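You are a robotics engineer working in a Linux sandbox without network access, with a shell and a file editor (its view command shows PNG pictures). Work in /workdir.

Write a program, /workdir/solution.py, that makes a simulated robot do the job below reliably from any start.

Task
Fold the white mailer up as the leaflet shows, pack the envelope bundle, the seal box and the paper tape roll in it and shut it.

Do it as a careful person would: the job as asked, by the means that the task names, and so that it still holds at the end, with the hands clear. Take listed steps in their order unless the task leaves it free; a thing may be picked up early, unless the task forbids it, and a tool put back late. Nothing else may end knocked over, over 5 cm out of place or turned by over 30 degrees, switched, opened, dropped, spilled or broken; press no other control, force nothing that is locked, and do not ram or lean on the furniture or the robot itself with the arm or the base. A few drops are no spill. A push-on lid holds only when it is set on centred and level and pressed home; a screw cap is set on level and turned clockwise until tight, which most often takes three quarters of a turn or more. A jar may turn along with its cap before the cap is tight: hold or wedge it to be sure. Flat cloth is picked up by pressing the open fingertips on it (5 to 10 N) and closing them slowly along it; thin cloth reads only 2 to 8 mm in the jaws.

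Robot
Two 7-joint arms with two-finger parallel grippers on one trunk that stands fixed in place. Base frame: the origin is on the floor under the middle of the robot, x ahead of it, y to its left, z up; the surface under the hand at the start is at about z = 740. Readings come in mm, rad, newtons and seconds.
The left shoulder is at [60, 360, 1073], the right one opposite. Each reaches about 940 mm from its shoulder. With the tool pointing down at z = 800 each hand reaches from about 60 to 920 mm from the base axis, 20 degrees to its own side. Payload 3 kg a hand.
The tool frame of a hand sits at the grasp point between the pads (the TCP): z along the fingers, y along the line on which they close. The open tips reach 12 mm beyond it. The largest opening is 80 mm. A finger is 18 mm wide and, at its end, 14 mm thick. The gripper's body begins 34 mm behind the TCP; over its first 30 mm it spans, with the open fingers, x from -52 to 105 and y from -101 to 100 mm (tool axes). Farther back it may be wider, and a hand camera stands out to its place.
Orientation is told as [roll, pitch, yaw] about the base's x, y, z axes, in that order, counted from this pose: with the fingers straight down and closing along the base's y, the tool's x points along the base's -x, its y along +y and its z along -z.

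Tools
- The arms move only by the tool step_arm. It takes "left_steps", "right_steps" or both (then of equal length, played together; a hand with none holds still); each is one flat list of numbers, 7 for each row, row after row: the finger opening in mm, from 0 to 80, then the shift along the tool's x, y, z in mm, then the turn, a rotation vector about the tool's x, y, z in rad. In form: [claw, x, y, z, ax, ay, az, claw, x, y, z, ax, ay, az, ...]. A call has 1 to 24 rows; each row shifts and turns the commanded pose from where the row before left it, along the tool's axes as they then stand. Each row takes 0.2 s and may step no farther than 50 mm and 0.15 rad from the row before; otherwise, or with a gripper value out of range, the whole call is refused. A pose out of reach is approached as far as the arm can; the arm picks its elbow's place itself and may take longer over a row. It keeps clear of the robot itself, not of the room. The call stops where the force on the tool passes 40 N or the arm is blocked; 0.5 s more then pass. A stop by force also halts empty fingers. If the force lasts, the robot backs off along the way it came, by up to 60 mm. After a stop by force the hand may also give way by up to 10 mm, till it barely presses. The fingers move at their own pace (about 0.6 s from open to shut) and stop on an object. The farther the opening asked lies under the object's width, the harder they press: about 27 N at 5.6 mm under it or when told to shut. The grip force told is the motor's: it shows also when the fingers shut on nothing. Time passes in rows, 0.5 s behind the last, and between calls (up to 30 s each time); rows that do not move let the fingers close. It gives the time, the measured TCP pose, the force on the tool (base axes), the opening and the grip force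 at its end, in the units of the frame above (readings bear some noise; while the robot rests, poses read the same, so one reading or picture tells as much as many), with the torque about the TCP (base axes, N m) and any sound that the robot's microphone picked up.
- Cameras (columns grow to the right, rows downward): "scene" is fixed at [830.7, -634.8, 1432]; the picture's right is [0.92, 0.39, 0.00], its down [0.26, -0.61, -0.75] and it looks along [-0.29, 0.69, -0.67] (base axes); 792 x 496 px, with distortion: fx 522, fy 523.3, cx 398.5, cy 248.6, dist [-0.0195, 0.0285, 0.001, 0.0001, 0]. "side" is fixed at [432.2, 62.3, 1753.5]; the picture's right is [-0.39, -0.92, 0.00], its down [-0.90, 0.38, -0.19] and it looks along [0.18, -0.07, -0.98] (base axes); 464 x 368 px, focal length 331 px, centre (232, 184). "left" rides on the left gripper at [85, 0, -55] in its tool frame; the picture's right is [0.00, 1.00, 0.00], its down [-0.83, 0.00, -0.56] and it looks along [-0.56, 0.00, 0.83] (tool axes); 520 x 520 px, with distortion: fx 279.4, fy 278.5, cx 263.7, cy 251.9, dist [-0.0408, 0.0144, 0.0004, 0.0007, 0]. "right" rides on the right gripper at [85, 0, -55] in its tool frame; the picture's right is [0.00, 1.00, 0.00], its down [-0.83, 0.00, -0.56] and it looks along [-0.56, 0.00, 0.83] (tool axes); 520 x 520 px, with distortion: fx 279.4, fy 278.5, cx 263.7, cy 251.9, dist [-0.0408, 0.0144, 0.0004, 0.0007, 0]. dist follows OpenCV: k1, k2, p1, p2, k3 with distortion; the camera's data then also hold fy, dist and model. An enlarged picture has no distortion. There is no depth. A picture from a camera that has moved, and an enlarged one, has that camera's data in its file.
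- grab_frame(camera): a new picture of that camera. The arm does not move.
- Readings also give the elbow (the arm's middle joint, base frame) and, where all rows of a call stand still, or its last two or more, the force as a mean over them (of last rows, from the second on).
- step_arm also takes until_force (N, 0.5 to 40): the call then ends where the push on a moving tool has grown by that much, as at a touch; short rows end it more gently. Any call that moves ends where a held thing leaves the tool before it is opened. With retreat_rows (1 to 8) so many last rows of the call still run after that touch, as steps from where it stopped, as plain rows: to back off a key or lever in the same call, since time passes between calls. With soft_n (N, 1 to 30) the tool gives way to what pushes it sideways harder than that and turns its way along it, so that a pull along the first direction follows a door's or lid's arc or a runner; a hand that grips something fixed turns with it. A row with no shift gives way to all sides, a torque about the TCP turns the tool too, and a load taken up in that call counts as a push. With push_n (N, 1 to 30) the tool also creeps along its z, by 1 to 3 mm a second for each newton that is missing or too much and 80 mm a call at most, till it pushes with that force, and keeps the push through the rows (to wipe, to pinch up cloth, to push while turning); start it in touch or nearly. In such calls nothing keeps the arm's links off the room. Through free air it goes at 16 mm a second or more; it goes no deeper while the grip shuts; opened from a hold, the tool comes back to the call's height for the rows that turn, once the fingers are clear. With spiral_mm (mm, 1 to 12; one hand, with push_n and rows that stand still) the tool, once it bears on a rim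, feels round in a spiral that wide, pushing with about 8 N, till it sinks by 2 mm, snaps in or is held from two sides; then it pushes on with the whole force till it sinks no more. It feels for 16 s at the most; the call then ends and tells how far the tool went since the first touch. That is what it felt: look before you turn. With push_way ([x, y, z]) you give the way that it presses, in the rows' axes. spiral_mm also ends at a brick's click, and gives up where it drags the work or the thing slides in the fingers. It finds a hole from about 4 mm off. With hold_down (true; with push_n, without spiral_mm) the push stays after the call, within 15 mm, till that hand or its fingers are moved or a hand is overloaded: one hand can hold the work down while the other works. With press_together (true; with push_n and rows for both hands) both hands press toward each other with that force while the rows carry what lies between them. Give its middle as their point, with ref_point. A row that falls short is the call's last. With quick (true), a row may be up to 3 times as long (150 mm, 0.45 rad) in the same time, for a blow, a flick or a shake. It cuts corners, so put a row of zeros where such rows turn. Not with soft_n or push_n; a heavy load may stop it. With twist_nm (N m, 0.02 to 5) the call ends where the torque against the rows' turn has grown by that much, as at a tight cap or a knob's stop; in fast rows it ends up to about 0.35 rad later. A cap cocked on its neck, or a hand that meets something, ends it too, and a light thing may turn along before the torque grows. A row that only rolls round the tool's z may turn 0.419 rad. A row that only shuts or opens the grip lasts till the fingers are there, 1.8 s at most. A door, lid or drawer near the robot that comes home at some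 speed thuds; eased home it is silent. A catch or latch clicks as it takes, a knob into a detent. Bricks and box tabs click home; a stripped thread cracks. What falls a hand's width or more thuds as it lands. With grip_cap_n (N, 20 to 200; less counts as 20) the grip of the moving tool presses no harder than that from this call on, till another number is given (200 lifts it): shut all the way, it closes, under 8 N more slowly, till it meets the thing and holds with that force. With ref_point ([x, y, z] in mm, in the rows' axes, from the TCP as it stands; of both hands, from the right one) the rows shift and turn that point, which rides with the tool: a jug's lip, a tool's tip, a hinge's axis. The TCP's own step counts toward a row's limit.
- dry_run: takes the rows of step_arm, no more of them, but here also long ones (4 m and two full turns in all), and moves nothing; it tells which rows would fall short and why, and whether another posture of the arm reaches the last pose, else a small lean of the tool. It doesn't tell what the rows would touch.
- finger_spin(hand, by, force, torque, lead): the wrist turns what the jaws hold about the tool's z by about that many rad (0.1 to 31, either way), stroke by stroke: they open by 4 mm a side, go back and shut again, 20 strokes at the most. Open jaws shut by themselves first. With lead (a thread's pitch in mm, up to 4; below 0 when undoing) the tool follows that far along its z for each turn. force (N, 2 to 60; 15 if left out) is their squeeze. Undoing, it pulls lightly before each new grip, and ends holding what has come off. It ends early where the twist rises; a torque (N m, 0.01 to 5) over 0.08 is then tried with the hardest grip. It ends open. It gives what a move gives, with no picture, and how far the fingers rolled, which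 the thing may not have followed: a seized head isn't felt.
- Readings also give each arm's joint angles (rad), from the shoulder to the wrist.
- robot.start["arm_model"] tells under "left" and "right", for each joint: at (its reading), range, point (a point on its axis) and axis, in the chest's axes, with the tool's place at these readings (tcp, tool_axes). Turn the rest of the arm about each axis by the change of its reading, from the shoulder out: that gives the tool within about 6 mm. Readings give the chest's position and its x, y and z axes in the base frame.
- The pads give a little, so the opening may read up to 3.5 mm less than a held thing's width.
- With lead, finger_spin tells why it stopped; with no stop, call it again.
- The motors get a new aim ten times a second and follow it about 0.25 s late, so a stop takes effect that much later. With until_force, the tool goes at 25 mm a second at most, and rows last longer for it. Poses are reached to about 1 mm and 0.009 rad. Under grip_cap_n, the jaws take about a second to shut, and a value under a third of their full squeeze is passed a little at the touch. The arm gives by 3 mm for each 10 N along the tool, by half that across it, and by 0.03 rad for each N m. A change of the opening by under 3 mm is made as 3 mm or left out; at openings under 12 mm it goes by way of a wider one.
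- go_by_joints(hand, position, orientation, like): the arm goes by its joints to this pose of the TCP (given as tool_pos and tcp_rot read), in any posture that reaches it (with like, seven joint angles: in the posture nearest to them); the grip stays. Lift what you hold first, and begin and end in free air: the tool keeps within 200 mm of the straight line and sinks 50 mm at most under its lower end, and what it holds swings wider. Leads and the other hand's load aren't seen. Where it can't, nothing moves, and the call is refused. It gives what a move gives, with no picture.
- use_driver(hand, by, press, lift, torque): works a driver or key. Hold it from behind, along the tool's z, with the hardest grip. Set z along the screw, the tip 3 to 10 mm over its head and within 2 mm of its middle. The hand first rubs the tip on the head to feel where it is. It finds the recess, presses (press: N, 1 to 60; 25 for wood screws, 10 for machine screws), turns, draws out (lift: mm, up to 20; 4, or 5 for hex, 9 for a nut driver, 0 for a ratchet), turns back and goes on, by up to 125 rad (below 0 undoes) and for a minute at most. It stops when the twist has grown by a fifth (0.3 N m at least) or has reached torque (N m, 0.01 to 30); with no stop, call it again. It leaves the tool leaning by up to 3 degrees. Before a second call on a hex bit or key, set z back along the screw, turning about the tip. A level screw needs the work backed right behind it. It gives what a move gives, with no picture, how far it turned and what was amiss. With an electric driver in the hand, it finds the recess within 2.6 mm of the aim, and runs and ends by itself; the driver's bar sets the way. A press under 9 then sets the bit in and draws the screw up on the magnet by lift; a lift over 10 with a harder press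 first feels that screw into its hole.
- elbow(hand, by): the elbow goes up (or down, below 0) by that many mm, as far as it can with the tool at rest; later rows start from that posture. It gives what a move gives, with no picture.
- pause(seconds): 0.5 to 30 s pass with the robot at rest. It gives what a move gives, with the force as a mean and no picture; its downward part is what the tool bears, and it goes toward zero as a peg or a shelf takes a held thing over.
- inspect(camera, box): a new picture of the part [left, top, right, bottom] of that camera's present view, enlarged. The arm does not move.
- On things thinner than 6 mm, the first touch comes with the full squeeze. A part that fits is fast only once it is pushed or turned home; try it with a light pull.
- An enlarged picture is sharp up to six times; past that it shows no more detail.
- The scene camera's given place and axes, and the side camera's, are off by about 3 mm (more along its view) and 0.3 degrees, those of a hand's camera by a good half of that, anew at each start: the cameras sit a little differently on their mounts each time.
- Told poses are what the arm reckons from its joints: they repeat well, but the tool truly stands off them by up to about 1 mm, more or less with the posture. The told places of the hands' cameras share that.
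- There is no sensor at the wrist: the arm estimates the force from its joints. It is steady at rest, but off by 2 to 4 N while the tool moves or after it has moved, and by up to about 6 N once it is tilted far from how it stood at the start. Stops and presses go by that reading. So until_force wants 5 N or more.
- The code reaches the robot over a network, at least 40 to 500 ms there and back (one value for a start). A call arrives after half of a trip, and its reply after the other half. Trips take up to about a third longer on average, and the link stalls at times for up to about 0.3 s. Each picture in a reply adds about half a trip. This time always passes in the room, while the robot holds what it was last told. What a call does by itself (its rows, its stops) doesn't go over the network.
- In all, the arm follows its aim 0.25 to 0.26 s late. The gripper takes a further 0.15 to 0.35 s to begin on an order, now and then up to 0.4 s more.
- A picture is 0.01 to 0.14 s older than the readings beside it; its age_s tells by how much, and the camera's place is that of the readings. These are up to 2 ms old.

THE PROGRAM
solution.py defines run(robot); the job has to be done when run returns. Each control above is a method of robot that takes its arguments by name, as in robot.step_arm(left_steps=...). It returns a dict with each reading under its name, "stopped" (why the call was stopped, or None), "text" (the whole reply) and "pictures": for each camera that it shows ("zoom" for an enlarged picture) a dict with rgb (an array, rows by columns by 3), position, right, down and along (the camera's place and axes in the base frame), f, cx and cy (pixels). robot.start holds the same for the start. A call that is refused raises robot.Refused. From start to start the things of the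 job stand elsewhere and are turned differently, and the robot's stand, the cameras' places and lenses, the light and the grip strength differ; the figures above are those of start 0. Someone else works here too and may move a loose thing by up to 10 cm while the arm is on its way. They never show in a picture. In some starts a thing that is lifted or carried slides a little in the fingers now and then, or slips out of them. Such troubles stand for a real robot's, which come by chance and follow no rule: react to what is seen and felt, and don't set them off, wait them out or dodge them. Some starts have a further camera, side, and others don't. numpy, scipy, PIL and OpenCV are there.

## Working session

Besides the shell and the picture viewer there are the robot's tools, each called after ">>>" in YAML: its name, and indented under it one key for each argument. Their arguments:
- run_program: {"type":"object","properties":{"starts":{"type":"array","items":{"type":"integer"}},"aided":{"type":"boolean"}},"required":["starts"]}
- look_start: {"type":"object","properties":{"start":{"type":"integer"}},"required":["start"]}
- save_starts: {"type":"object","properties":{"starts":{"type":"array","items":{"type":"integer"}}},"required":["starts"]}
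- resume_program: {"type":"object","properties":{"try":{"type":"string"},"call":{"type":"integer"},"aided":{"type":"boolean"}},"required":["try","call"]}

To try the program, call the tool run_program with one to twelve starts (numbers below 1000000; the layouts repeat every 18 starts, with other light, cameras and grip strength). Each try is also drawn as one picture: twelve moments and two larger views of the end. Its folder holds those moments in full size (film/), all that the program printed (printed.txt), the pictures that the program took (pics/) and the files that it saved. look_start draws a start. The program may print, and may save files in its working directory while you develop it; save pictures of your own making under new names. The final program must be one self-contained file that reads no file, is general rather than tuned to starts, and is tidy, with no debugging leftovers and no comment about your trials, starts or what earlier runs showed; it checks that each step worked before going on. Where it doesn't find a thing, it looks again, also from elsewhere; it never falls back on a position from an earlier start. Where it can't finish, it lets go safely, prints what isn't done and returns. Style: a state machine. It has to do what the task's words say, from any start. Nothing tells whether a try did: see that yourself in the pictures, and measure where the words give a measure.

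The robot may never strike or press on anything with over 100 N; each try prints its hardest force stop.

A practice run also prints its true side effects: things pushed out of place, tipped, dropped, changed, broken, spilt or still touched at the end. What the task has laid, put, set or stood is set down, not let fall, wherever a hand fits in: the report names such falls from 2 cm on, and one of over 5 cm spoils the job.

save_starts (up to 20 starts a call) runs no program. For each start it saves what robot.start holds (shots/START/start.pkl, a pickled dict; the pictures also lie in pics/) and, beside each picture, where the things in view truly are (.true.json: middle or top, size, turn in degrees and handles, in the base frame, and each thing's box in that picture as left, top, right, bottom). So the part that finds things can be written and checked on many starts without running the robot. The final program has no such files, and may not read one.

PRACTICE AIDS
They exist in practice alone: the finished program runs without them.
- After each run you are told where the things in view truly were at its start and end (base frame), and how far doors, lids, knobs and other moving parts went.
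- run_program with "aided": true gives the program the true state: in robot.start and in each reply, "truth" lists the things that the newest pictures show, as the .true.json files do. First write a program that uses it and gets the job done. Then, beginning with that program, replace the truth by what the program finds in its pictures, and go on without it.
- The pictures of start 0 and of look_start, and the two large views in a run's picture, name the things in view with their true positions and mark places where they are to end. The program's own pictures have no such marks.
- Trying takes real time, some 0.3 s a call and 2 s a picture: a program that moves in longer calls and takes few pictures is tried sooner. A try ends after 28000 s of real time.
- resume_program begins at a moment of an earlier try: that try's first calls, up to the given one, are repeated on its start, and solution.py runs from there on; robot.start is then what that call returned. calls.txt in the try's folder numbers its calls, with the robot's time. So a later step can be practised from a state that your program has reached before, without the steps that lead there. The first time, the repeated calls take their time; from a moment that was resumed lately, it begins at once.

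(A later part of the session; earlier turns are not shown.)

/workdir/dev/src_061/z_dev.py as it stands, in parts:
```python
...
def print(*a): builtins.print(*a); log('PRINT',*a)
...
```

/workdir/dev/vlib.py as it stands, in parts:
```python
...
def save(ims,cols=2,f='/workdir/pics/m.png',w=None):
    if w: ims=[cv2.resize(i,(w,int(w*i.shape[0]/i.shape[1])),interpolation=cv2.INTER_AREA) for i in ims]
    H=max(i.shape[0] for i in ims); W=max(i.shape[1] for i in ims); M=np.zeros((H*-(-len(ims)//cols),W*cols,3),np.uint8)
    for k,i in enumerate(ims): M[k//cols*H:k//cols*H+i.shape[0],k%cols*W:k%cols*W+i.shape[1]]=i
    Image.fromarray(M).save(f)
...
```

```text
truly, parts that move: white mailer right front ear turns from 90 (shut) to 0 (open) degrees: -0 at the start, -16.8 to 152.4 on the way, 89.4 at the end; gusset envelope left flap turns from 90 (shut) to 0 (open) degrees: -0 at the start, -0 to -0 on the way, -0 at the end; white mailer tuck flap turns from 90 (shut) to 0 (open) degrees: -0 at the start, -1.7 to 115.7 on the way, 88.1 at the end; white mailer front wall turns from 90 (shut) to 0 (open) degrees: 0 at the start, 0 to 144.1 on the way, 89.3 at the end; gusset envelope left gusset turns from 90 (shut) to 0 (open) degrees: -0 at the start, -0 to -0 on the way, -0 at the end; white mailer right outer wall turns from 90 (shut) to 0 (open) degrees: -0 at the start, -0 to 90.4 on the way, 89.6 at the end; white mailer right wall top turns from 90 (shut) to 0 (open) degrees: -0 at the start, -0 to 91.6 on the way, 89.8 at the end; white mailer right inner wall turns from 90 (shut) to 0 (open) degrees: -0 at the start, -0.8 to 111.7 on the way, 89.5 at the end
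The mailer is folded, packed and shut.

start 317: the program ran to its end; ended at 1061 s after 496 calls; force stops 0; side effects: none; picture: runs/062_start317/film.png
truly, at the start (base frame, mm): white mailer middle [563.0, -6.0, 741.0], turned -137.0 degrees; envelope bundle middle [427.0, 168.0, 748.0], turned -48.0 degrees; white mailer inside top [566.0, -9.0, 743.0], turned -137.0 degrees; seal box middle [759.0, 187.0, 748.0], turned 75.0 degrees; paper tape roll middle [399.0, -229.0, 748.0], turned 165.0 degrees; white mailer left front ear middle [582.0, 124.0, 741.0], turned to -0.0 degrees (shut 90.0, open 0.0); white mailer left inner wall middle [697.0, 120.0, 741.0], turned to -0.0 degrees (shut 90.0, open 0.0); white mailer left wall top middle [672.0, 97.0, 741.0], turned to -0.0 degrees (shut 90.0, open 0.0); white mailer right inner wall middle [430.0, -133.0, 741.0], turned to -0.0 degrees (shut 90.0, open 0.0); white mailer right wall top middle [455.0, -109.0, 741.0], turned to -0.0 degrees (shut 90.0, open 0.0); white mailer right back ear middle [545.0, -136.0, 741.0], turned to 0.0 degrees (shut 90.0, open 0.0); white mailer left outer wall middle [647.0, 73.0, 741.0], turned to -0.0 degrees (shut 90.0, open 0.0); white mailer right outer wall middle [480.0, -85.0, 741.0], turned to -0.0 degrees (shut 90.0, open 0.0); white mailer right lid wing middle [607.0, -191.0, 741.0], turned to 0.0 degrees (shut 90.0, open 0.0); white mailer front wall middle [506.0, 54.0, 741.0], turned to 0.0 degrees (shut 90.0, open 0.0); white mailer right front ear middle [433.0, -18.0, 741.0], turned to -0.0 degrees (shut 90.0, open 0.0)
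truly, at the end (base frame, mm): white mailer middle [537.0, -26.0, 741.0], turned -92.0 degrees; envelope bundle middle [543.0, -28.0, 751.0], turned -92.0 degrees; white mailer inside top [541.0, -26.0, 743.0], turned -92.0 degrees; seal box middle [533.0, -28.0, 768.0], turned 88.0 degrees; paper tape roll middle [532.0, -26.0, 784.0], turned 133.0 degrees; gusset envelope left flap middle [550.0, -430.0, 741.0], turned to -0.0 degrees (shut 90.0, open 0.0); gusset envelope left gusset middle [550.0, -460.0, 741.0], turned to -0.0 degrees (shut 90.0, open 0.0); white mailer left wall top middle [539.0, 54.0, 805.0], turned to 89.0 degrees (shut 90.0, open 0.0); white mailer right wall top middle [535.0, -106.0, 805.0], turned to 87.2 degrees (shut 90.0, open 0.0); gusset envelope bottom flap middle [433.0, -550.0, 741.0], turned to 0.0 degrees (shut 90.0, open 0.0); gusset envelope bottom gusset middle [481.0, -550.0, 741.0], turned to 0.0 degrees (shut 90.0, open 0.0); gusset envelope middle [550.0, -550.0, 741.0], turned -90.0 degrees; white mailer left front ear middle [510.0, 55.0, 772.0], turned to 89.4 degrees (shut 90.0, open 0.0); white mailer right front ear middle [506.0, -105.0, 772.0], turned to 89.4 degrees (shut 90.0, open 0.0); white mailer left outer wall middle [539.0, 57.0, 773.0], turned to 89.6 degrees (shut 90.0, open 0.0); white mailer right outer wall middle [535.0, -110.0, 773.0], turned to 89.6 degrees (shut 90.0, open 0.0)
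truly, parts that move: white mailer left front ear turns from 90 (shut) to 0 (open) degrees: -0 at the start, -17.2 to 156.6 on the way, 89.4 at the end; white mailer left inner wall turns from 90 (shut) to 0 (open) degrees: -0 at the start, -0.8 to 105.5 on the way, 90.3 at the end; white mailer left wall top turns from 90 (shut) to 0 (open) degrees: -0 at the start, -0 to 90 on the way, 89 at the end; white mailer right inner wall turns from 90 (shut) to 0 (open) degrees: -0 at the start, -0.7 to 110.1 on the way, 92.1 at the end; white mailer right wall top turns from 90 (shut) to 0 (open) degrees: -0 at the start, -0.6 to 89.5 on the way, 87.2 at the end; white mailer right back ear turns from 90 (shut) to 0 (open) degrees: 0 at the start, -43.3 to 148.4 on the way, 89.5 at the end; white mailer left outer wall turns from 90 (shut) to 0 (open) degrees: -0 at the start, -0 to 90.4 on the way, 89.6 at the end; white mailer right outer wall turns from 90 (shut) to 0 (open) degrees: -0 at the start, -0.9 to 90.4 on the way, 89.6 at the end
The mailer is folded, packed and shut.
```

```bash
cd /workdir; ls runs/062_start306 runs/062_start306/film; python3 -c "
from PIL import Image
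im=Image.open('runs/062_start306/film.png'); print(im.size)"; for d in runs/062_*; do echo $d; grep -i -c . $d/printed.txt; done
```

```text
runs/062_start306:
calls.txt
film
film.png
pics
printed.txt
solution.py

runs/062_start306/film:
00_0s.png
01_47s.png
02_80s.png
03_117s.png
04_174s.png
05_259s.png
06_326s.png
07_453s.png
08_630s.png
09_820s.png
10_912s.png
11_1032s.png
(1280, 1000)
runs/062_start306
1
runs/062_start307
2
runs/062_start308
1
runs/062_start309
1
runs/062_start310
1
runs/062_start311
1
runs/062_start312
1
runs/062_start313
1
runs/062_start314
1
runs/062_start315
2
runs/062_start316
1
runs/062_start317
1
```

View /workdir/runs/062_start309/film.png

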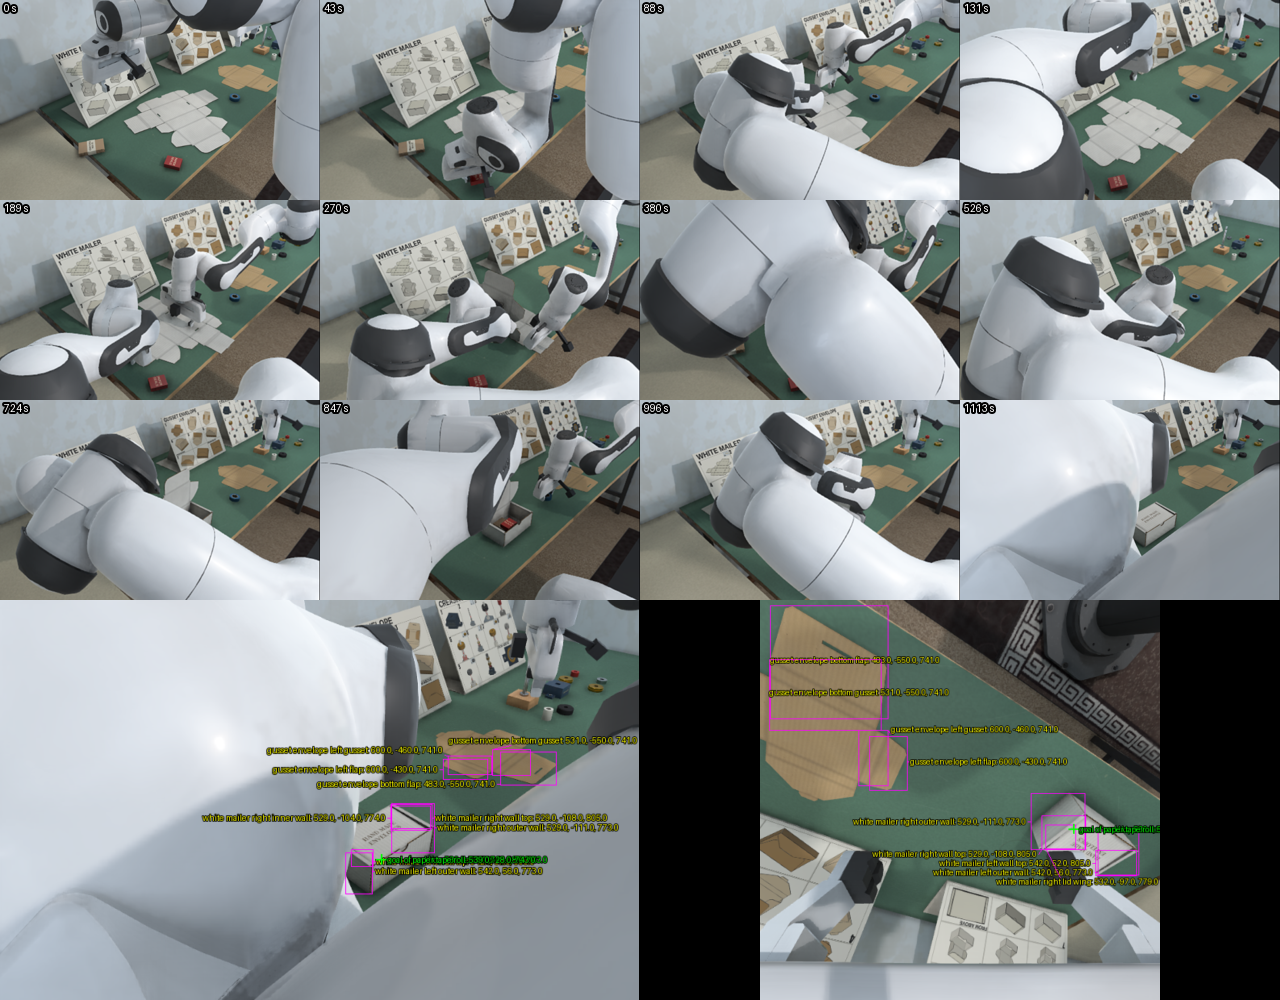

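```bash
cd /workdir; ls runs/062_start306/pics | tail -6; cat > dev/ends.py <<'E'
import sys,glob
from PIL import Image, ImageDraw
ds=sorted(d for r in sys.argv[1:] for d in glob.glob(f'runs/{r}_*'))
W=330;H=260
cols=4
out=Image.new('RGB',(W*cols,H*((2*len(ds)+cols-1)//cols)))
for i,d in enumerate(ds):
    ps=sorted(glob.glob(d+'/pics/*zoom*.png'))[-2:]
    for j,p in enumerate(ps):
        im=Image.open(p).convert('RGB'); im.thumbnail((W,H))
        ImageDraw.Draw(im).text((3,3),d.split('/')[-1],fill=(255,255,0))
        k=2*i+j
        out.paste(im,(k%cols*W,k//cols*H))
out.save('pics/m.png')
E
python3 dev/ends.py 062
```

```text
534_zoom.json
534_zoom.png
555_zoom.json
555_zoom.png
556_zoom.json
556_zoom.png
```

View /workdir/pics/m.png

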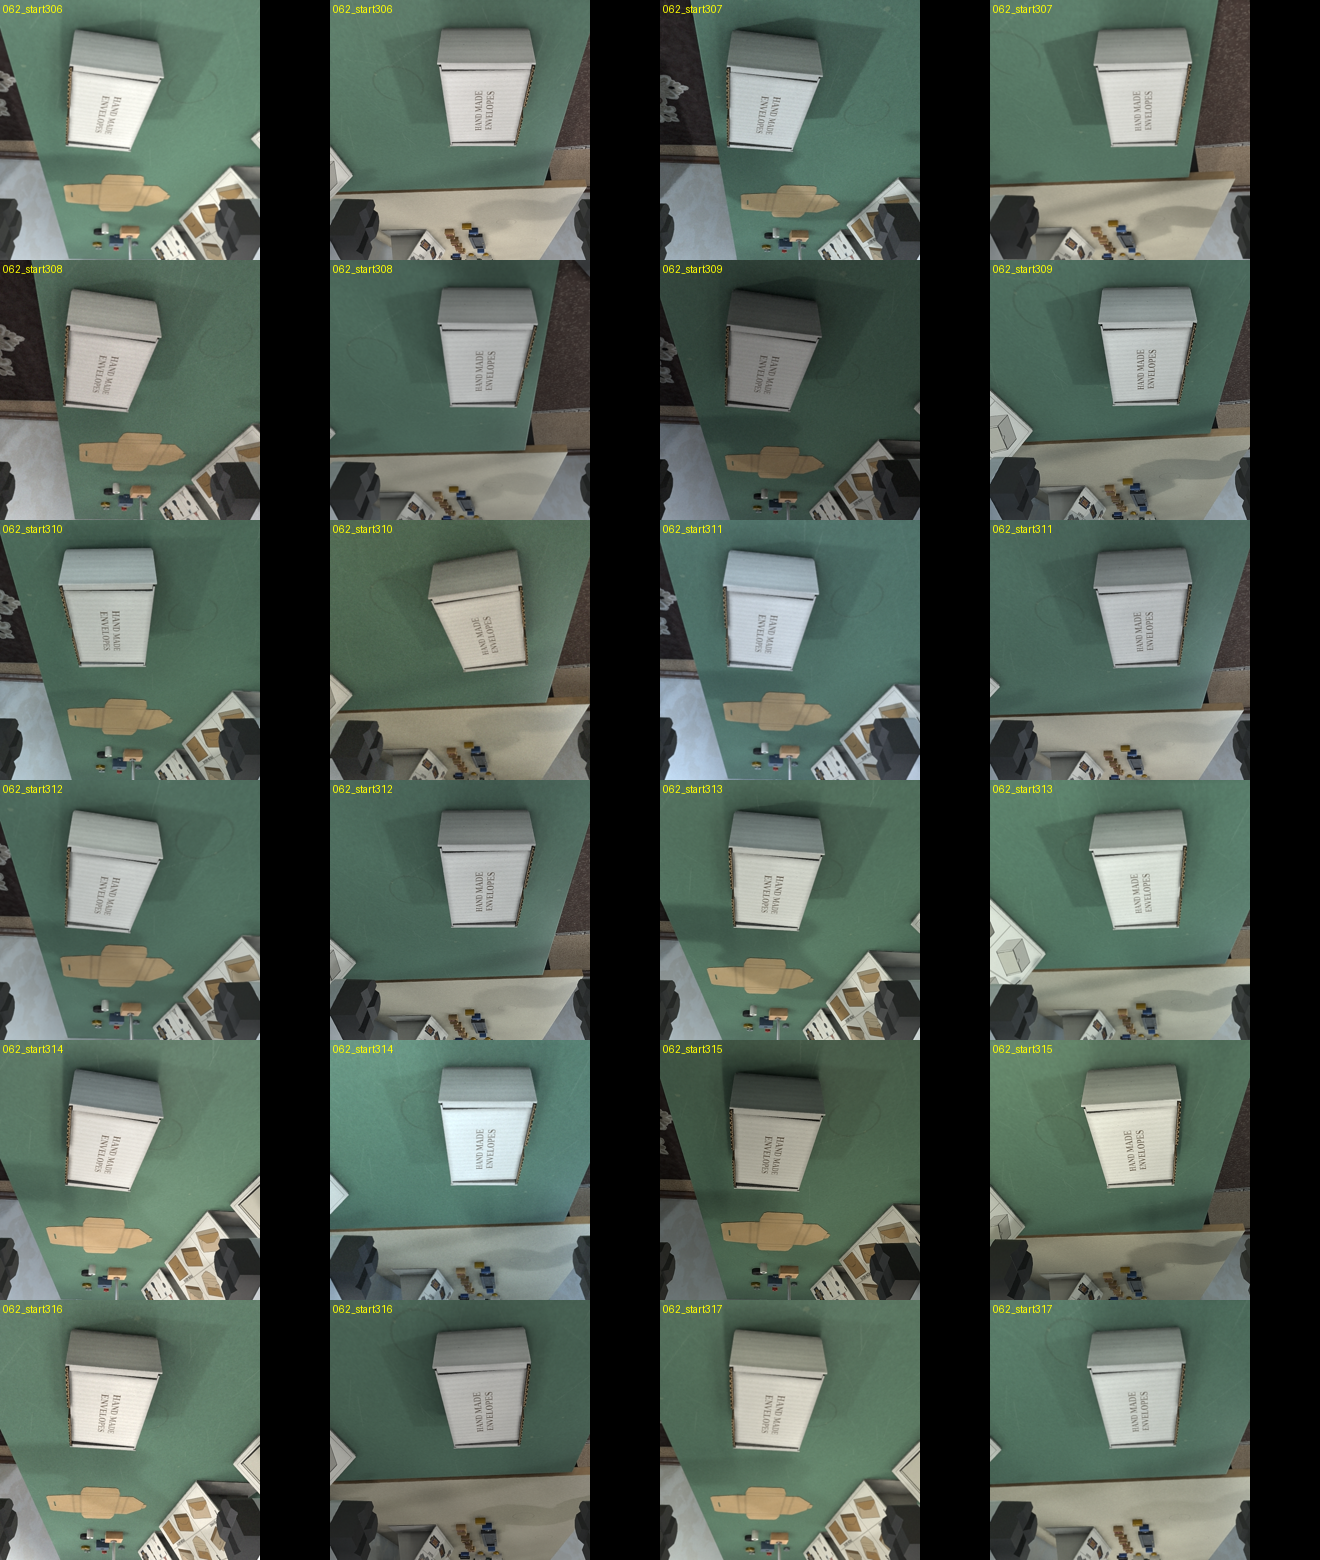

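```bash
cd /workdir; head -3 runs/062_start307/calls.txt | cut -c1-300; python3 dev/slips.py 062 2>&1 | tail -20; cat dev/slips.py | head -30
```

```text
1 2.6 s step_arm
2 3.7 s step_arm
3 4.1 s grab_frame
Traceback (most recent call last):
  File "/workdir/dev/slips.py", line 3, in <module>
    L=open(d+'/log.txt').read().split('\n'); out=[]; rel={}
      ~~~~^^^^^^^^^^^^^^
FileNotFoundError: [Errno 2] No such file or directory: '/workdir/runs/062_start306/log.txt'
import re,glob,sys,numpy as np
for d in sorted(sum([glob.glob(f'/workdir/runs/{a}*') for a in sys.argv[1:]],[])):
    L=open(d+'/log.txt').read().split('\n'); out=[]; rel={}
    pend=None
    for l in L:
        m=re.match(r'\s+~ (.*) \[(.*)\]',l)
        if m: pend=(m[1],np.array(m[2].split(),float)); continue
        m=re.match(r'\[(\d+)\] \S+ (\w+):\d+ [LR]\[([^]]*)\]F\[[^]]*\]o(\d+)',l)
        if m and pend:
            n,c=pend; pend=None; p=np.array(m[3].split(),float)
            if m[2] in('pick','bring','lay','put_down') and c[2]>752:
                dz=c[2]-p[2]; dxy=np.hypot(*(c-np.r_[p,0,0])[:2])
                if (c[4]>3 or abs(dz+11)>4) and int(m[4])<60 and int(m[4])>0: out.append(f'{m[1]}:{m[2]} {n.split()[-1]} dz={dz:.0f} dxy={dxy:.0f} tilt={c[4]:.0f} o={m[4]}')
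        elif m: pend=None
    tr=[l[6:70] for l in L if l.startswith('PRINT While')]
    if out or tr: print(d.split('/')[-1],out[:4],tr)
```

>>> run_program:
  starts: [318,319,320,321,322,323,5412,7333,9014,12345,54322,777779]

```text
start 318: the program ran to its end; ended at 1012 s after 469 calls; force stops 0; side effects: none; picture: runs/063_start318/film.png
truly, at the start (base frame, mm): white mailer middle [567.0, 32.0, 741.0], turned -128.0 degrees; envelope bundle middle [595.0, 348.0, 748.0], turned -17.0 degrees; white mailer inside top [570.0, 30.0, 743.0], turned -128.0 degrees; seal box middle [820.0, 283.0, 748.0], turned -111.0 degrees; paper tape roll middle [651.0, -276.0, 748.0], turned -28.0 degrees; white mailer right lid wing middle [639.0, -144.0, 741.0], turned to 0.0 degrees (shut 90.0, open 0.0); white mailer lid middle [697.0, -69.0, 741.0], turned to -0.0 degrees (shut 90.0, open 0.0); white mailer tuck flap middle [759.0, -116.0, 741.0], turned to -0.0 degrees (shut 90.0, open 0.0); white mailer right back ear middle [569.0, -99.0, 741.0], turned to 0.0 degrees (shut 90.0, open 0.0); white mailer back wall middle [633.0, -19.0, 741.0], turned to -0.0 degrees (shut 90.0, open 0.0); white mailer left lid wing middle [755.0, 7.0, 741.0], turned to 0.0 degrees (shut 90.0, open 0.0); white mailer right outer wall middle [497.0, -59.0, 741.0], turned to -0.0 degrees (shut 90.0, open 0.0); white mailer right wall top middle [476.0, -86.0, 741.0], turned to -0.0 degrees (shut 90.0, open 0.0); white mailer right inner wall middle [455.0, -113.0, 741.0], turned to -0.0 degrees (shut 90.0, open 0.0); gusset envelope left flap middle [599.0, -381.0, 741.0], turned to -0.0 degrees (shut 90.0, open 0.0); white mailer left back ear middle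 [695.0, 63.0, 741.0], turned to 0.0 degrees (shut 90.0, open 0.0)
truly, at the end (base frame, mm): white mailer middle [535.0, 47.0, 741.0], turned -87.0 degrees; envelope bundle middle [541.0, 48.0, 751.0], turned 93.0 degrees; white mailer inside top [539.0, 47.0, 743.0], turned -87.0 degrees; seal box middle [529.0, 47.0, 768.0], turned -87.0 degrees; paper tape roll middle [532.0, 47.0, 784.0], turned -56.0 degrees; gusset envelope left flap middle [599.0, -381.0, 741.0], turned to -0.0 degrees (shut 90.0, open 0.0); white mailer left wall top middle [531.0, 127.0, 805.0], turned to 87.6 degrees (shut 90.0, open 0.0); white mailer right wall top middle [539.0, -33.0, 805.0], turned to 87.5 degrees (shut 90.0, open 0.0); gusset envelope left gusset middle [599.0, -410.0, 741.0], turned to -0.0 degrees (shut 90.0, open 0.0); white mailer right front ear middle [510.0, -34.0, 772.0], turned to 89.4 degrees (shut 90.0, open 0.0); gusset envelope bottom flap middle [483.0, -500.0, 741.0], turned to 0.0 degrees (shut 90.0, open 0.0); white mailer left front ear middle [502.0, 126.0, 772.0], turned to 89.4 degrees (shut 90.0, open 0.0); white mailer left outer wall middle [531.0, 131.0, 773.0], turned to 89.6 degrees (shut 90.0, open 0.0); white mailer right outer wall middle [539.0, -36.0, 773.0], turned to 89.6 degrees (shut 90.0, open 0.0); white mailer left inner wall middle [531.0, 124.0, 774.0], turned to 91.7 degrees (shut 90.0, open 0.0); gusset envelope bottom gusset middle [531.0, -500.0, 741.0], turned to 0.0 degrees (shut 90.0, open 0.0)
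truly, parts that move: white mailer right lid wing turns from 90 (shut) to 0 (open) degrees: 0 at the start, 0 to 166.8 on the way, 96.4 at the end; white mailer lid turns from 90 (shut) to 0 (open) degrees: -0 at the start, -42.4 to 90.7 on the way, 90.7 at the end; white mailer tuck flap turns from 90 (shut) to 0 (open) degrees: -0 at the start, -1.7 to 115.6 on the way, 88.9 at the end; white mailer right back ear turns from 90 (shut) to 0 (open) degrees: 0 at the start, -43.5 to 149.7 on the way, 89.5 at the end; white mailer back wall turns from 90 (shut) to 0 (open) degrees: -0 at the start, -0 to 152 on the way, 91 at the end; white mailer left lid wing turns from 90 (shut) to 0 (open) degrees: 0 at the start, 0 to 168.8 on the way, 97.5 at the end; white mailer right outer wall turns from 90 (shut) to 0 (open) degrees: -0 at the start, -0.5 to 90.4 on the way, 89.6 at the end; white mailer right wall top turns from 90 (shut) to 0 (open) degrees: -0 at the start, -0.3 to 89 on the way, 87.5 at the end
The mailer is folded, packed and shut.

start 319: the program ran to its end; ended at 1122 s after 543 calls; force stops 1, the hardest at 40 N; side effects: none; picture: runs/063_start319/film.png
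truly, at the start (base frame, mm): white mailer middle [549.0, -2.0, 741.0], turned -176.0 degrees; envelope bundle middle [413.0, 169.0, 748.0], turned -172.0 degrees; white mailer inside top [549.0, -6.0, 743.0], turned -176.0 degrees; seal box middle [583.0, 182.0, 748.0], turned -23.0 degrees; paper tape roll middle [428.0, -396.0, 748.0], turned 153.0 degrees; white mailer front wall middle [543.0, 80.0, 741.0], turned to 0.0 degrees (shut 90.0, open 0.0); white mailer left front ear middle [646.0, 86.0, 741.0], turned to -0.0 degrees (shut 90.0, open 0.0); white mailer right lid wing middle [465.0, -172.0, 741.0], turned to 0.0 degrees (shut 90.0, open 0.0); white mailer right front ear middle [441.0, 73.0, 741.0], turned to -0.0 degrees (shut 90.0, open 0.0); white mailer lid middle [559.0, -166.0, 741.0], turned to -0.0 degrees (shut 90.0, open 0.0); white mailer tuck flap middle [564.0, -244.0, 741.0], turned to -0.0 degrees (shut 90.0, open 0.0); white mailer right back ear middle [452.0, -90.0, 741.0], turned to 0.0 degrees (shut 90.0, open 0.0); white mailer back wall middle [554.0, -85.0, 741.0], turned to -0.0 degrees (shut 90.0, open 0.0); white mailer left outer wall middle [663.0, 5.0, 741.0], turned to -0.0 degrees (shut 90.0, open 0.0); white mailer left lid wing middle [654.0, -160.0, 741.0], turned to 0.0 degrees (shut 90.0, open 0.0); white mailer right outer wall middle [434.0, -10.0, 741.0], turned to -0.0 degrees (shut 90.0, open 0.0)
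truly, at the end (base frame, mm): white mailer middle [542.0, -107.0, 741.0], turned -93.0 degrees; envelope bundle middle [548.0, -107.0, 751.0], turned -92.0 degrees; white mailer inside top [546.0, -107.0, 743.0], turned -93.0 degrees; seal box middle [536.0, -108.0, 768.0], turned -3.0 degrees; paper tape roll middle [539.0, -107.0, 784.0], turned 124.0 degrees; gusset envelope left flap middle [550.0, -480.0, 741.0], turned to -0.0 degrees (shut 90.0, open 0.0); gusset envelope left gusset middle [550.0, -510.0, 741.0], turned to -0.0 degrees (shut 90.0, open 0.0); gusset envelope bottom flap middle [433.0, -600.0, 741.0], turned to 0.0 degrees (shut 90.0, open 0.0); gusset envelope bottom gusset middle [481.0, -600.0, 741.0], turned to 0.0 degrees (shut 90.0, open 0.0); gusset envelope middle [550.0, -600.0, 741.0], turned -90.0 degrees; white mailer right wall top middle [538.0, -187.0, 805.0], turned to 88.3 degrees (shut 90.0, open 0.0); white mailer left wall top middle [546.0, -27.0, 805.0], turned to 90.0 degrees (shut 90.0, open 0.0); white mailer left front ear middle [517.0, -26.0, 772.0], turned to 89.4 degrees (shut 90.0, open 0.0); white mailer right front ear middle [509.0, -186.0, 772.0], turned to 89.4 degrees (shut 90.0, open 0.0); white mailer right outer wall middle [538.0, -191.0, 773.0], turned to 89.6 degrees (shut 90.0, open 0.0); white mailer left outer wall middle [546.0, -24.0, 773.0], turned to 89.6 degrees (shut 90.0, open 0.0)
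truly, parts that move: white mailer front wall turns from 90 (shut) to 0 (open) degrees: 0 at the start, 0 to 143 on the way, 89.4 at the end; white mailer left front ear turns from 90 (shut) to 0 (open) degrees: -0 at the start, -13.5 to 154.6 on the way, 89.4 at the end; white mailer right lid wing turns from 90 (shut) to 0 (open) degrees: 0 at the start, 0 to 166.7 on the way, 96.3 at the end; white mailer right front ear turns from 90 (shut) to 0 (open) degrees: -0 at the start, -13.5 to 151.7 on the way, 89.4 at the end; white mailer lid turns from 90 (shut) to 0 (open) degrees: -0 at the start, -43.9 to 91.5 on the way, 91.5 at the end; white mailer tuck flap turns from 90 (shut) to 0 (open) degrees: -0 at the start, -1.4 to 115.6 on the way, 88.1 at the end; white mailer right back ear turns from 90 (shut) to 0 (open) degrees: 0 at the start, -45 to 148 on the way, 89.5 at the end; white mailer back wall turns from 90 (shut) to 0 (open) degrees: -0 at the start, -0 to 152.4 on the way, 91 at the end
While turning the mailer: the mailer has been moved.
While packing the three things: the jaws do not hold the thing.
The mailer is folded, packed and shut.

start 320: the program ran to its end; ended at 1257 s after 562 calls; force stops 0; side effects: none; picture: runs/063_start320/film.png
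truly, at the start (base frame, mm): white mailer middle [619.0, -156.0, 741.0], turned -110.0 degrees; envelope bundle middle [560.0, 47.0, 748.0], turned 102.0 degrees; white mailer inside top [623.0, -157.0, 743.0], turned -110.0 degrees; seal box middle [794.0, 44.0, 748.0], turned -154.0 degrees; paper tape roll middle [671.0, -364.0, 748.0], turned 177.0 degrees; white mailer left inner wall middle [682.0, 17.0, 741.0], turned to -0.0 degrees (shut 90.0, open 0.0); white mailer left wall top middle [670.0, -15.0, 741.0], turned to -0.0 degrees (shut 90.0, open 0.0); white mailer left front ear middle [577.0, -32.0, 741.0], turned to -0.0 degrees (shut 90.0, open 0.0); white mailer left outer wall middle [658.0, -48.0, 741.0], turned to -0.0 degrees (shut 90.0, open 0.0); white mailer right inner wall middle [557.0, -329.0, 741.0], turned to -0.0 degrees (shut 90.0, open 0.0); white mailer right wall top middle [568.0, -297.0, 741.0], turned to -0.0 degrees (shut 90.0, open 0.0); white mailer right outer wall middle [580.0, -264.0, 741.0], turned to -0.0 degrees (shut 90.0, open 0.0); white mailer right front ear middle [508.0, -225.0, 741.0], turned to -0.0 degrees (shut 90.0, open 0.0); white mailer right back ear middle [661.0, -280.0, 741.0], turned to 0.0 degrees (shut 90.0, open 0.0); white mailer left back ear middle [731.0, -87.0, 741.0], turned to 0.0 degrees (shut 90.0, open 0.0); gusset envelope left flap middle [649.0, -531.0, 741.0], turned to -0.0 degrees (shut 90.0, open 0.0)
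truly, at the end (base frame, mm): white mailer middle [539.0, -148.0, 741.0], turned -92.0 degrees; envelope bundle middle [545.0, -148.0, 751.0], turned 88.0 degrees; white mailer inside top [543.0, -148.0, 743.0], turned -92.0 degrees; seal box middle [533.0, -147.0, 768.0], turned -91.0 degrees; paper tape roll middle [533.0, -146.0, 784.0], turned 140.0 degrees; white mailer right wall top middle [536.0, -228.0, 805.0], turned to 88.6 degrees (shut 90.0, open 0.0); gusset envelope bottom flap middle [533.0, -650.0, 741.0], turned to 0.0 degrees (shut 90.0, open 0.0); white mailer left wall top middle [541.0, -68.0, 805.0], turned to 85.8 degrees (shut 90.0, open 0.0); gusset envelope left flap middle [649.0, -531.0, 741.0], turned to -0.0 degrees (shut 90.0, open 0.0); gusset envelope left gusset middle [649.0, -560.0, 741.0], turned to -0.0 degrees (shut 90.0, open 0.0); gusset envelope bottom gusset middle [581.0, -650.0, 741.0], turned to 0.0 degrees (shut 90.0, open 0.0); white mailer right front ear middle [507.0, -227.0, 772.0], turned to 89.4 degrees (shut 90.0, open 0.0); white mailer left front ear middle [512.0, -67.0, 772.0], turned to 89.4 degrees (shut 90.0, open 0.0); white mailer right outer wall middle [536.0, -232.0, 773.0], turned to 89.6 degrees (shut 90.0, open 0.0); white mailer left outer wall middle [541.0, -65.0, 773.0], turned to 89.6 degrees (shut 90.0, open 0.0); white mailer right inner wall middle [536.0, -225.0, 774.0], turned to 90.8 degrees (shut 90.0, open 0.0)
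truly, parts that move: white mailer left inner wall turns from 90 (shut) to 0 (open) degrees: -0 at the start, -0.7 to 112.8 on the way, 93.5 at the end; white mailer left wall top turns from 90 (shut) to 0 (open) degrees: -0 at the start, -0.4 to 88.5 on the way, 85.8 at the end; white mailer left front ear turns from 90 (shut) to 0 (open) degrees: -0 at the start, -17.9 to 153.7 on the way, 89.4 at the end; white mailer left outer wall turns from 90 (shut) to 0 (open) degrees: -0 at the start, -1.4 to 90.4 on the way, 89.6 at the end; white mailer right inner wall turns from 90 (shut) to 0 (open) degrees: -0 at the start, -1.6 to 108.3 on the way, 90.8 at the end; white mailer right wall top turns from 90 (shut) to 0 (open) degrees: -0 at the start, -0 to 89.6 on the way, 88.6 at the end; white mailer right outer wall turns from 90 (shut) to 0 (open) degrees: -0 at the start, -0.4 to 90.4 on the way, 89.6 at the end; white mailer right front ear turns from 90 (shut) to 0 (open) degrees: -0 at the start, -17.9 to 153.2 on the way, 89.4 at the end
While finding the blank and the three things: the blank is not to be seen.
The mailer is folded, packed and shut.

start 321: the program ran to its end; ended at 1071 s after 508 calls; force stops 1, the hardest at 40 N; side effects: none; picture: runs/063_start321/film.png
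truly, at the start (base frame, mm): white mailer middle [632.0, -137.0, 741.0], turned 147.0 degrees; envelope bundle middle [647.0, 121.0, 748.0], turned -67.0 degrees; white mailer inside top [630.0, -140.0, 743.0], turned 147.0 degrees; seal box middle [464.0, 194.0, 748.0], turned -30.0 degrees; paper tape roll middle [485.0, -461.0, 748.0], turned 61.0 degrees; white mailer lid middle [543.0, -275.0, 741.0], turned to -0.0 degrees (shut 90.0, open 0.0); white mailer tuck flap middle [501.0, -340.0, 741.0], turned to -0.0 degrees (shut 90.0, open 0.0); white mailer right lid wing middle [463.0, -223.0, 741.0], turned to 0.0 degrees (shut 90.0, open 0.0); white mailer back wall middle [587.0, -207.0, 741.0], turned to -0.0 degrees (shut 90.0, open 0.0); white mailer left lid wing middle [623.0, -326.0, 741.0], turned to 0.0 degrees (shut 90.0, open 0.0); white mailer right back ear middle [502.0, -150.0, 741.0], turned to 0.0 degrees (shut 90.0, open 0.0); white mailer left back ear middle [674.0, -261.0, 741.0], turned to 0.0 degrees (shut 90.0, open 0.0); white mailer right front ear middle [590.0, -13.0, 741.0], turned to -0.0 degrees (shut 90.0, open 0.0); gusset envelope left flap middle [600.0, -480.0, 741.0], turned to -0.0 degrees (shut 90.0, open 0.0); white mailer right outer wall middle [536.0, -74.0, 741.0], turned to -0.0 degrees (shut 90.0, open 0.0); white mailer left outer wall middle [729.0, -199.0, 741.0], turned to -0.0 degrees (shut 90.0, open 0.0)
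truly, at the end (base frame, mm): white mailer middle [539.0, -168.0, 741.0], turned -96.0 degrees; envelope bundle middle [543.0, -168.0, 751.0], turned -96.0 degrees; white mailer inside top [543.0, -168.0, 743.0], turned -96.0 degrees; seal box middle [532.0, -167.0, 768.0], turned -7.0 degrees; paper tape roll middle [536.0, -167.0, 784.0], turned 24.0 degrees; gusset envelope bottom flap middle [483.0, -600.0, 741.0], turned to 0.0 degrees (shut 90.0, open 0.0); gusset envelope bottom gusset middle [531.0, -600.0, 741.0], turned to 0.0 degrees (shut 90.0, open 0.0); gusset envelope left gusset middle [600.0, -510.0, 741.0], turned to -0.0 degrees (shut 90.0, open 0.0); gusset envelope left flap middle [600.0, -480.0, 741.0], turned to -0.0 degrees (shut 90.0, open 0.0); gusset envelope middle [600.0, -600.0, 741.0], turned -90.0 degrees; white mailer right wall top middle [531.0, -247.0, 805.0], turned to 87.0 degrees (shut 90.0, open 0.0); white mailer left wall top middle [546.0, -88.0, 805.0], turned to 87.7 degrees (shut 90.0, open 0.0); white mailer left front ear middle [517.0, -85.0, 772.0], turned to 89.4 degrees (shut 90.0, open 0.0); white mailer right outer wall middle [531.0, -251.0, 773.0], turned to 89.6 degrees (shut 90.0, open 0.0); white mailer right front ear middle [502.0, -244.0, 772.0], turned to 89.4 degrees (shut 90.0, open 0.0); white mailer left outer wall middle [547.0, -84.0, 773.0], turned to 89.6 degrees (shut 90.0, open 0.0)
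truly, parts that move: white mailer lid turns from 90 (shut) to 0 (open) degrees: -0 at the start, -43.2 to 91.5 on the way, 91.5 at the end; white mailer tuck flap turns from 90 (shut) to 0 (open) degrees: -0 at the start, -1.5 to 116.7 on the way, 88.1 at the end; white mailer right lid wing turns from 90 (shut) to 0 (open) degrees: 0 at the start, 0 to 172 on the way, 92.1 at the end; white mailer back wall turns from 90 (shut) to 0 (open) degrees: -0 at the start, -0 to 152.8 on the way, 91.1 at the end; white mailer left lid wing turns from 90 (shut) to 0 (open) degrees: 0 at the start, -1.1 to 165.2 on the way, 94.8 at the end; white mailer right back ear turns from 90 (shut) to 0 (open) degrees: 0 at the start, -46.3 to 149.3 on the way, 89.5 at the end; white mailer left back ear turns from 90 (shut) to 0 (open) degrees: 0 at the start, -46.3 to 153.8 on the way, 89.5 at the end; white mailer right front ear turns from 90 (shut) to 0 (open) degrees: -0 at the start, -12.3 to 155 on the way, 89.4 at the end
The envelope bundle has slid in the fingers and is taken anew.
The mailer is folded, packed and shut.

start 322: the program ran to its end; ended at 1027 s after 508 calls; force stops 1, the hardest at 40 N; side effects: none; picture: runs/063_start322/film.png
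truly, at the start (base frame, mm): white mailer middle [487.0, -138.0, 741.0], turned -109.0 degrees; envelope bundle middle [412.0, 116.0, 748.0], turned 177.0 degrees; white mailer inside top [490.0, -139.0, 743.0], turned -109.0 degrees; seal box middle [730.0, 36.0, 748.0], turned 51.0 degrees; paper tape roll middle [500.0, -406.0, 748.0], turned -107.0 degrees; white mailer left inner wall middle [546.0, 36.0, 741.0], turned to -0.0 degrees (shut 90.0, open 0.0); white mailer left wall top middle [535.0, 4.0, 741.0], turned to -0.0 degrees (shut 90.0, open 0.0); white mailer left outer wall middle [524.0, -29.0, 741.0], turned to -0.0 degrees (shut 90.0, open 0.0); white mailer left front ear middle [442.0, -14.0, 741.0], turned to -0.0 degrees (shut 90.0, open 0.0); white mailer right inner wall middle [428.0, -312.0, 741.0], turned to -0.0 degrees (shut 90.0, open 0.0); white mailer right wall top middle [439.0, -280.0, 741.0], turned to -0.0 degrees (shut 90.0, open 0.0); white mailer left back ear middle [597.0, -67.0, 741.0], turned to 0.0 degrees (shut 90.0, open 0.0); white mailer right outer wall middle [450.0, -247.0, 741.0], turned to -0.0 degrees (shut 90.0, open 0.0); white mailer right back ear middle [531.0, -261.0, 741.0], turned to 0.0 degrees (shut 90.0, open 0.0); gusset envelope left flap middle [550.0, -530.0, 741.0], turned to -0.0 degrees (shut 90.0, open 0.0); white mailer right front ear middle [377.0, -209.0, 741.0], turned to -0.0 degrees (shut 90.0, open 0.0)
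truly, at the end (base frame, mm): white mailer middle [538.0, -87.0, 741.0], turned -93.0 degrees; envelope bundle middle [543.0, -87.0, 751.0], turned -93.0 degrees; white mailer inside top [542.0, -87.0, 743.0], turned -93.0 degrees; seal box middle [532.0, -87.0, 768.0], turned 86.0 degrees; paper tape roll middle [535.0, -85.0, 784.0], turned -141.0 degrees; gusset envelope left flap middle [550.0, -530.0, 741.0], turned to -0.0 degrees (shut 90.0, open 0.0); gusset envelope left gusset middle [550.0, -560.0, 741.0], turned to -0.0 degrees (shut 90.0, open 0.0); white mailer right wall top middle [534.0, -167.0, 805.0], turned to 87.5 degrees (shut 90.0, open 0.0); white mailer left wall top middle [543.0, -6.0, 805.0], turned to 90.4 degrees (shut 90.0, open 0.0); white mailer left front ear middle [513.0, -5.0, 772.0], turned to 89.4 degrees (shut 90.0, open 0.0); white mailer right front ear middle [505.0, -165.0, 772.0], turned to 89.4 degrees (shut 90.0, open 0.0); white mailer right outer wall middle [534.0, -170.0, 773.0], turned to 89.6 degrees (shut 90.0, open 0.0); white mailer left outer wall middle [543.0, -3.0, 773.0], turned to 89.6 degrees (shut 90.0, open 0.0); white mailer right inner wall middle [534.0, -163.0, 774.0], turned to 91.8 degrees (shut 90.0, open 0.0); white mailer right lid wing middle [536.0, -156.0, 779.0], turned to 97.2 degrees (shut 90.0, open 0.0); white mailer left inner wall middle [542.0, -10.0, 774.0], turned to 88.9 degrees (shut 90.0, open 0.0)
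truly, parts that move: white mailer left inner wall turns from 90 (shut) to 0 (open) degrees: -0 at the start, -1.6 to 109.6 on the way, 88.9 at the end; white mailer left wall top turns from 90 (shut) to 0 (open) degrees: -0 at the start, -0 to 91.4 on the way, 90.4 at the end; white mailer left outer wall turns from 90 (shut) to 0 (open) degrees: -0 at the start, -0.4 to 90.4 on the way, 89.6 at the end; white mailer left front ear turns from 90 (shut) to 0 (open) degrees: -0 at the start, -14.5 to 154.3 on the way, 89.4 at the end; white mailer right inner wall turns from 90 (shut) to 0 (open) degrees: -0 at the start, -0.7 to 109.3 on the way, 91.8 at the end; white mailer right wall top turns from 90 (shut) to 0 (open) degrees: -0 at the start, -0.7 to 89.4 on the way, 87.5 at the end; white mailer left back ear turns from 90 (shut) to 0 (open) degrees: 0 at the start, -43.8 to 153.4 on the way, 89.5 at the end; white mailer right outer wall turns from 90 (shut) to 0 (open) degrees: -0 at the start, -0.4 to 90.4 on the way, 89.6 at the end
The mailer is folded, packed and shut.

start 323: the program ran to its end; ended at 1101 s after 515 calls; force stops 0; side effects: none; picture: runs/063_start323/film.png
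truly, at the start (base frame, mm): white mailer middle [572.0, 23.0, 741.0], turned -152.0 degrees; envelope bundle middle [470.0, 266.0, 748.0], turned -104.0 degrees; white mailer inside top [574.0, 19.0, 743.0], turned -152.0 degrees; seal box middle [652.0, 338.0, 748.0], turned 103.0 degrees; paper tape roll middle [488.0, -201.0, 748.0], turned 173.0 degrees; white mailer lid middle [650.0, -122.0, 741.0], turned to -0.0 degrees (shut 90.0, open 0.0); white mailer right lid wing middle [566.0, -167.0, 741.0], turned to 0.0 degrees (shut 90.0, open 0.0); white mailer tuck flap middle [687.0, -190.0, 741.0], turned to -0.0 degrees (shut 90.0, open 0.0); white mailer back wall middle [611.0, -50.0, 741.0], turned to -0.0 degrees (shut 90.0, open 0.0); white mailer right back ear middle [520.0, -98.0, 741.0], turned to 0.0 degrees (shut 90.0, open 0.0); white mailer left lid wing middle [734.0, -77.0, 741.0], turned to 0.0 degrees (shut 90.0, open 0.0); gusset envelope left flap middle [550.0, -330.0, 741.0], turned to -0.0 degrees (shut 90.0, open 0.0); white mailer left front ear middle [623.0, 143.0, 741.0], turned to -0.0 degrees (shut 90.0, open 0.0); white mailer left back ear middle [701.0, 0.0, 741.0], turned to 0.0 degrees (shut 90.0, open 0.0); gusset envelope left gusset middle [550.0, -360.0, 741.0], turned to -0.0 degrees (shut 90.0, open 0.0); white mailer right outer wall middle [471.0, -32.0, 741.0], turned to -0.0 degrees (shut 90.0, open 0.0)
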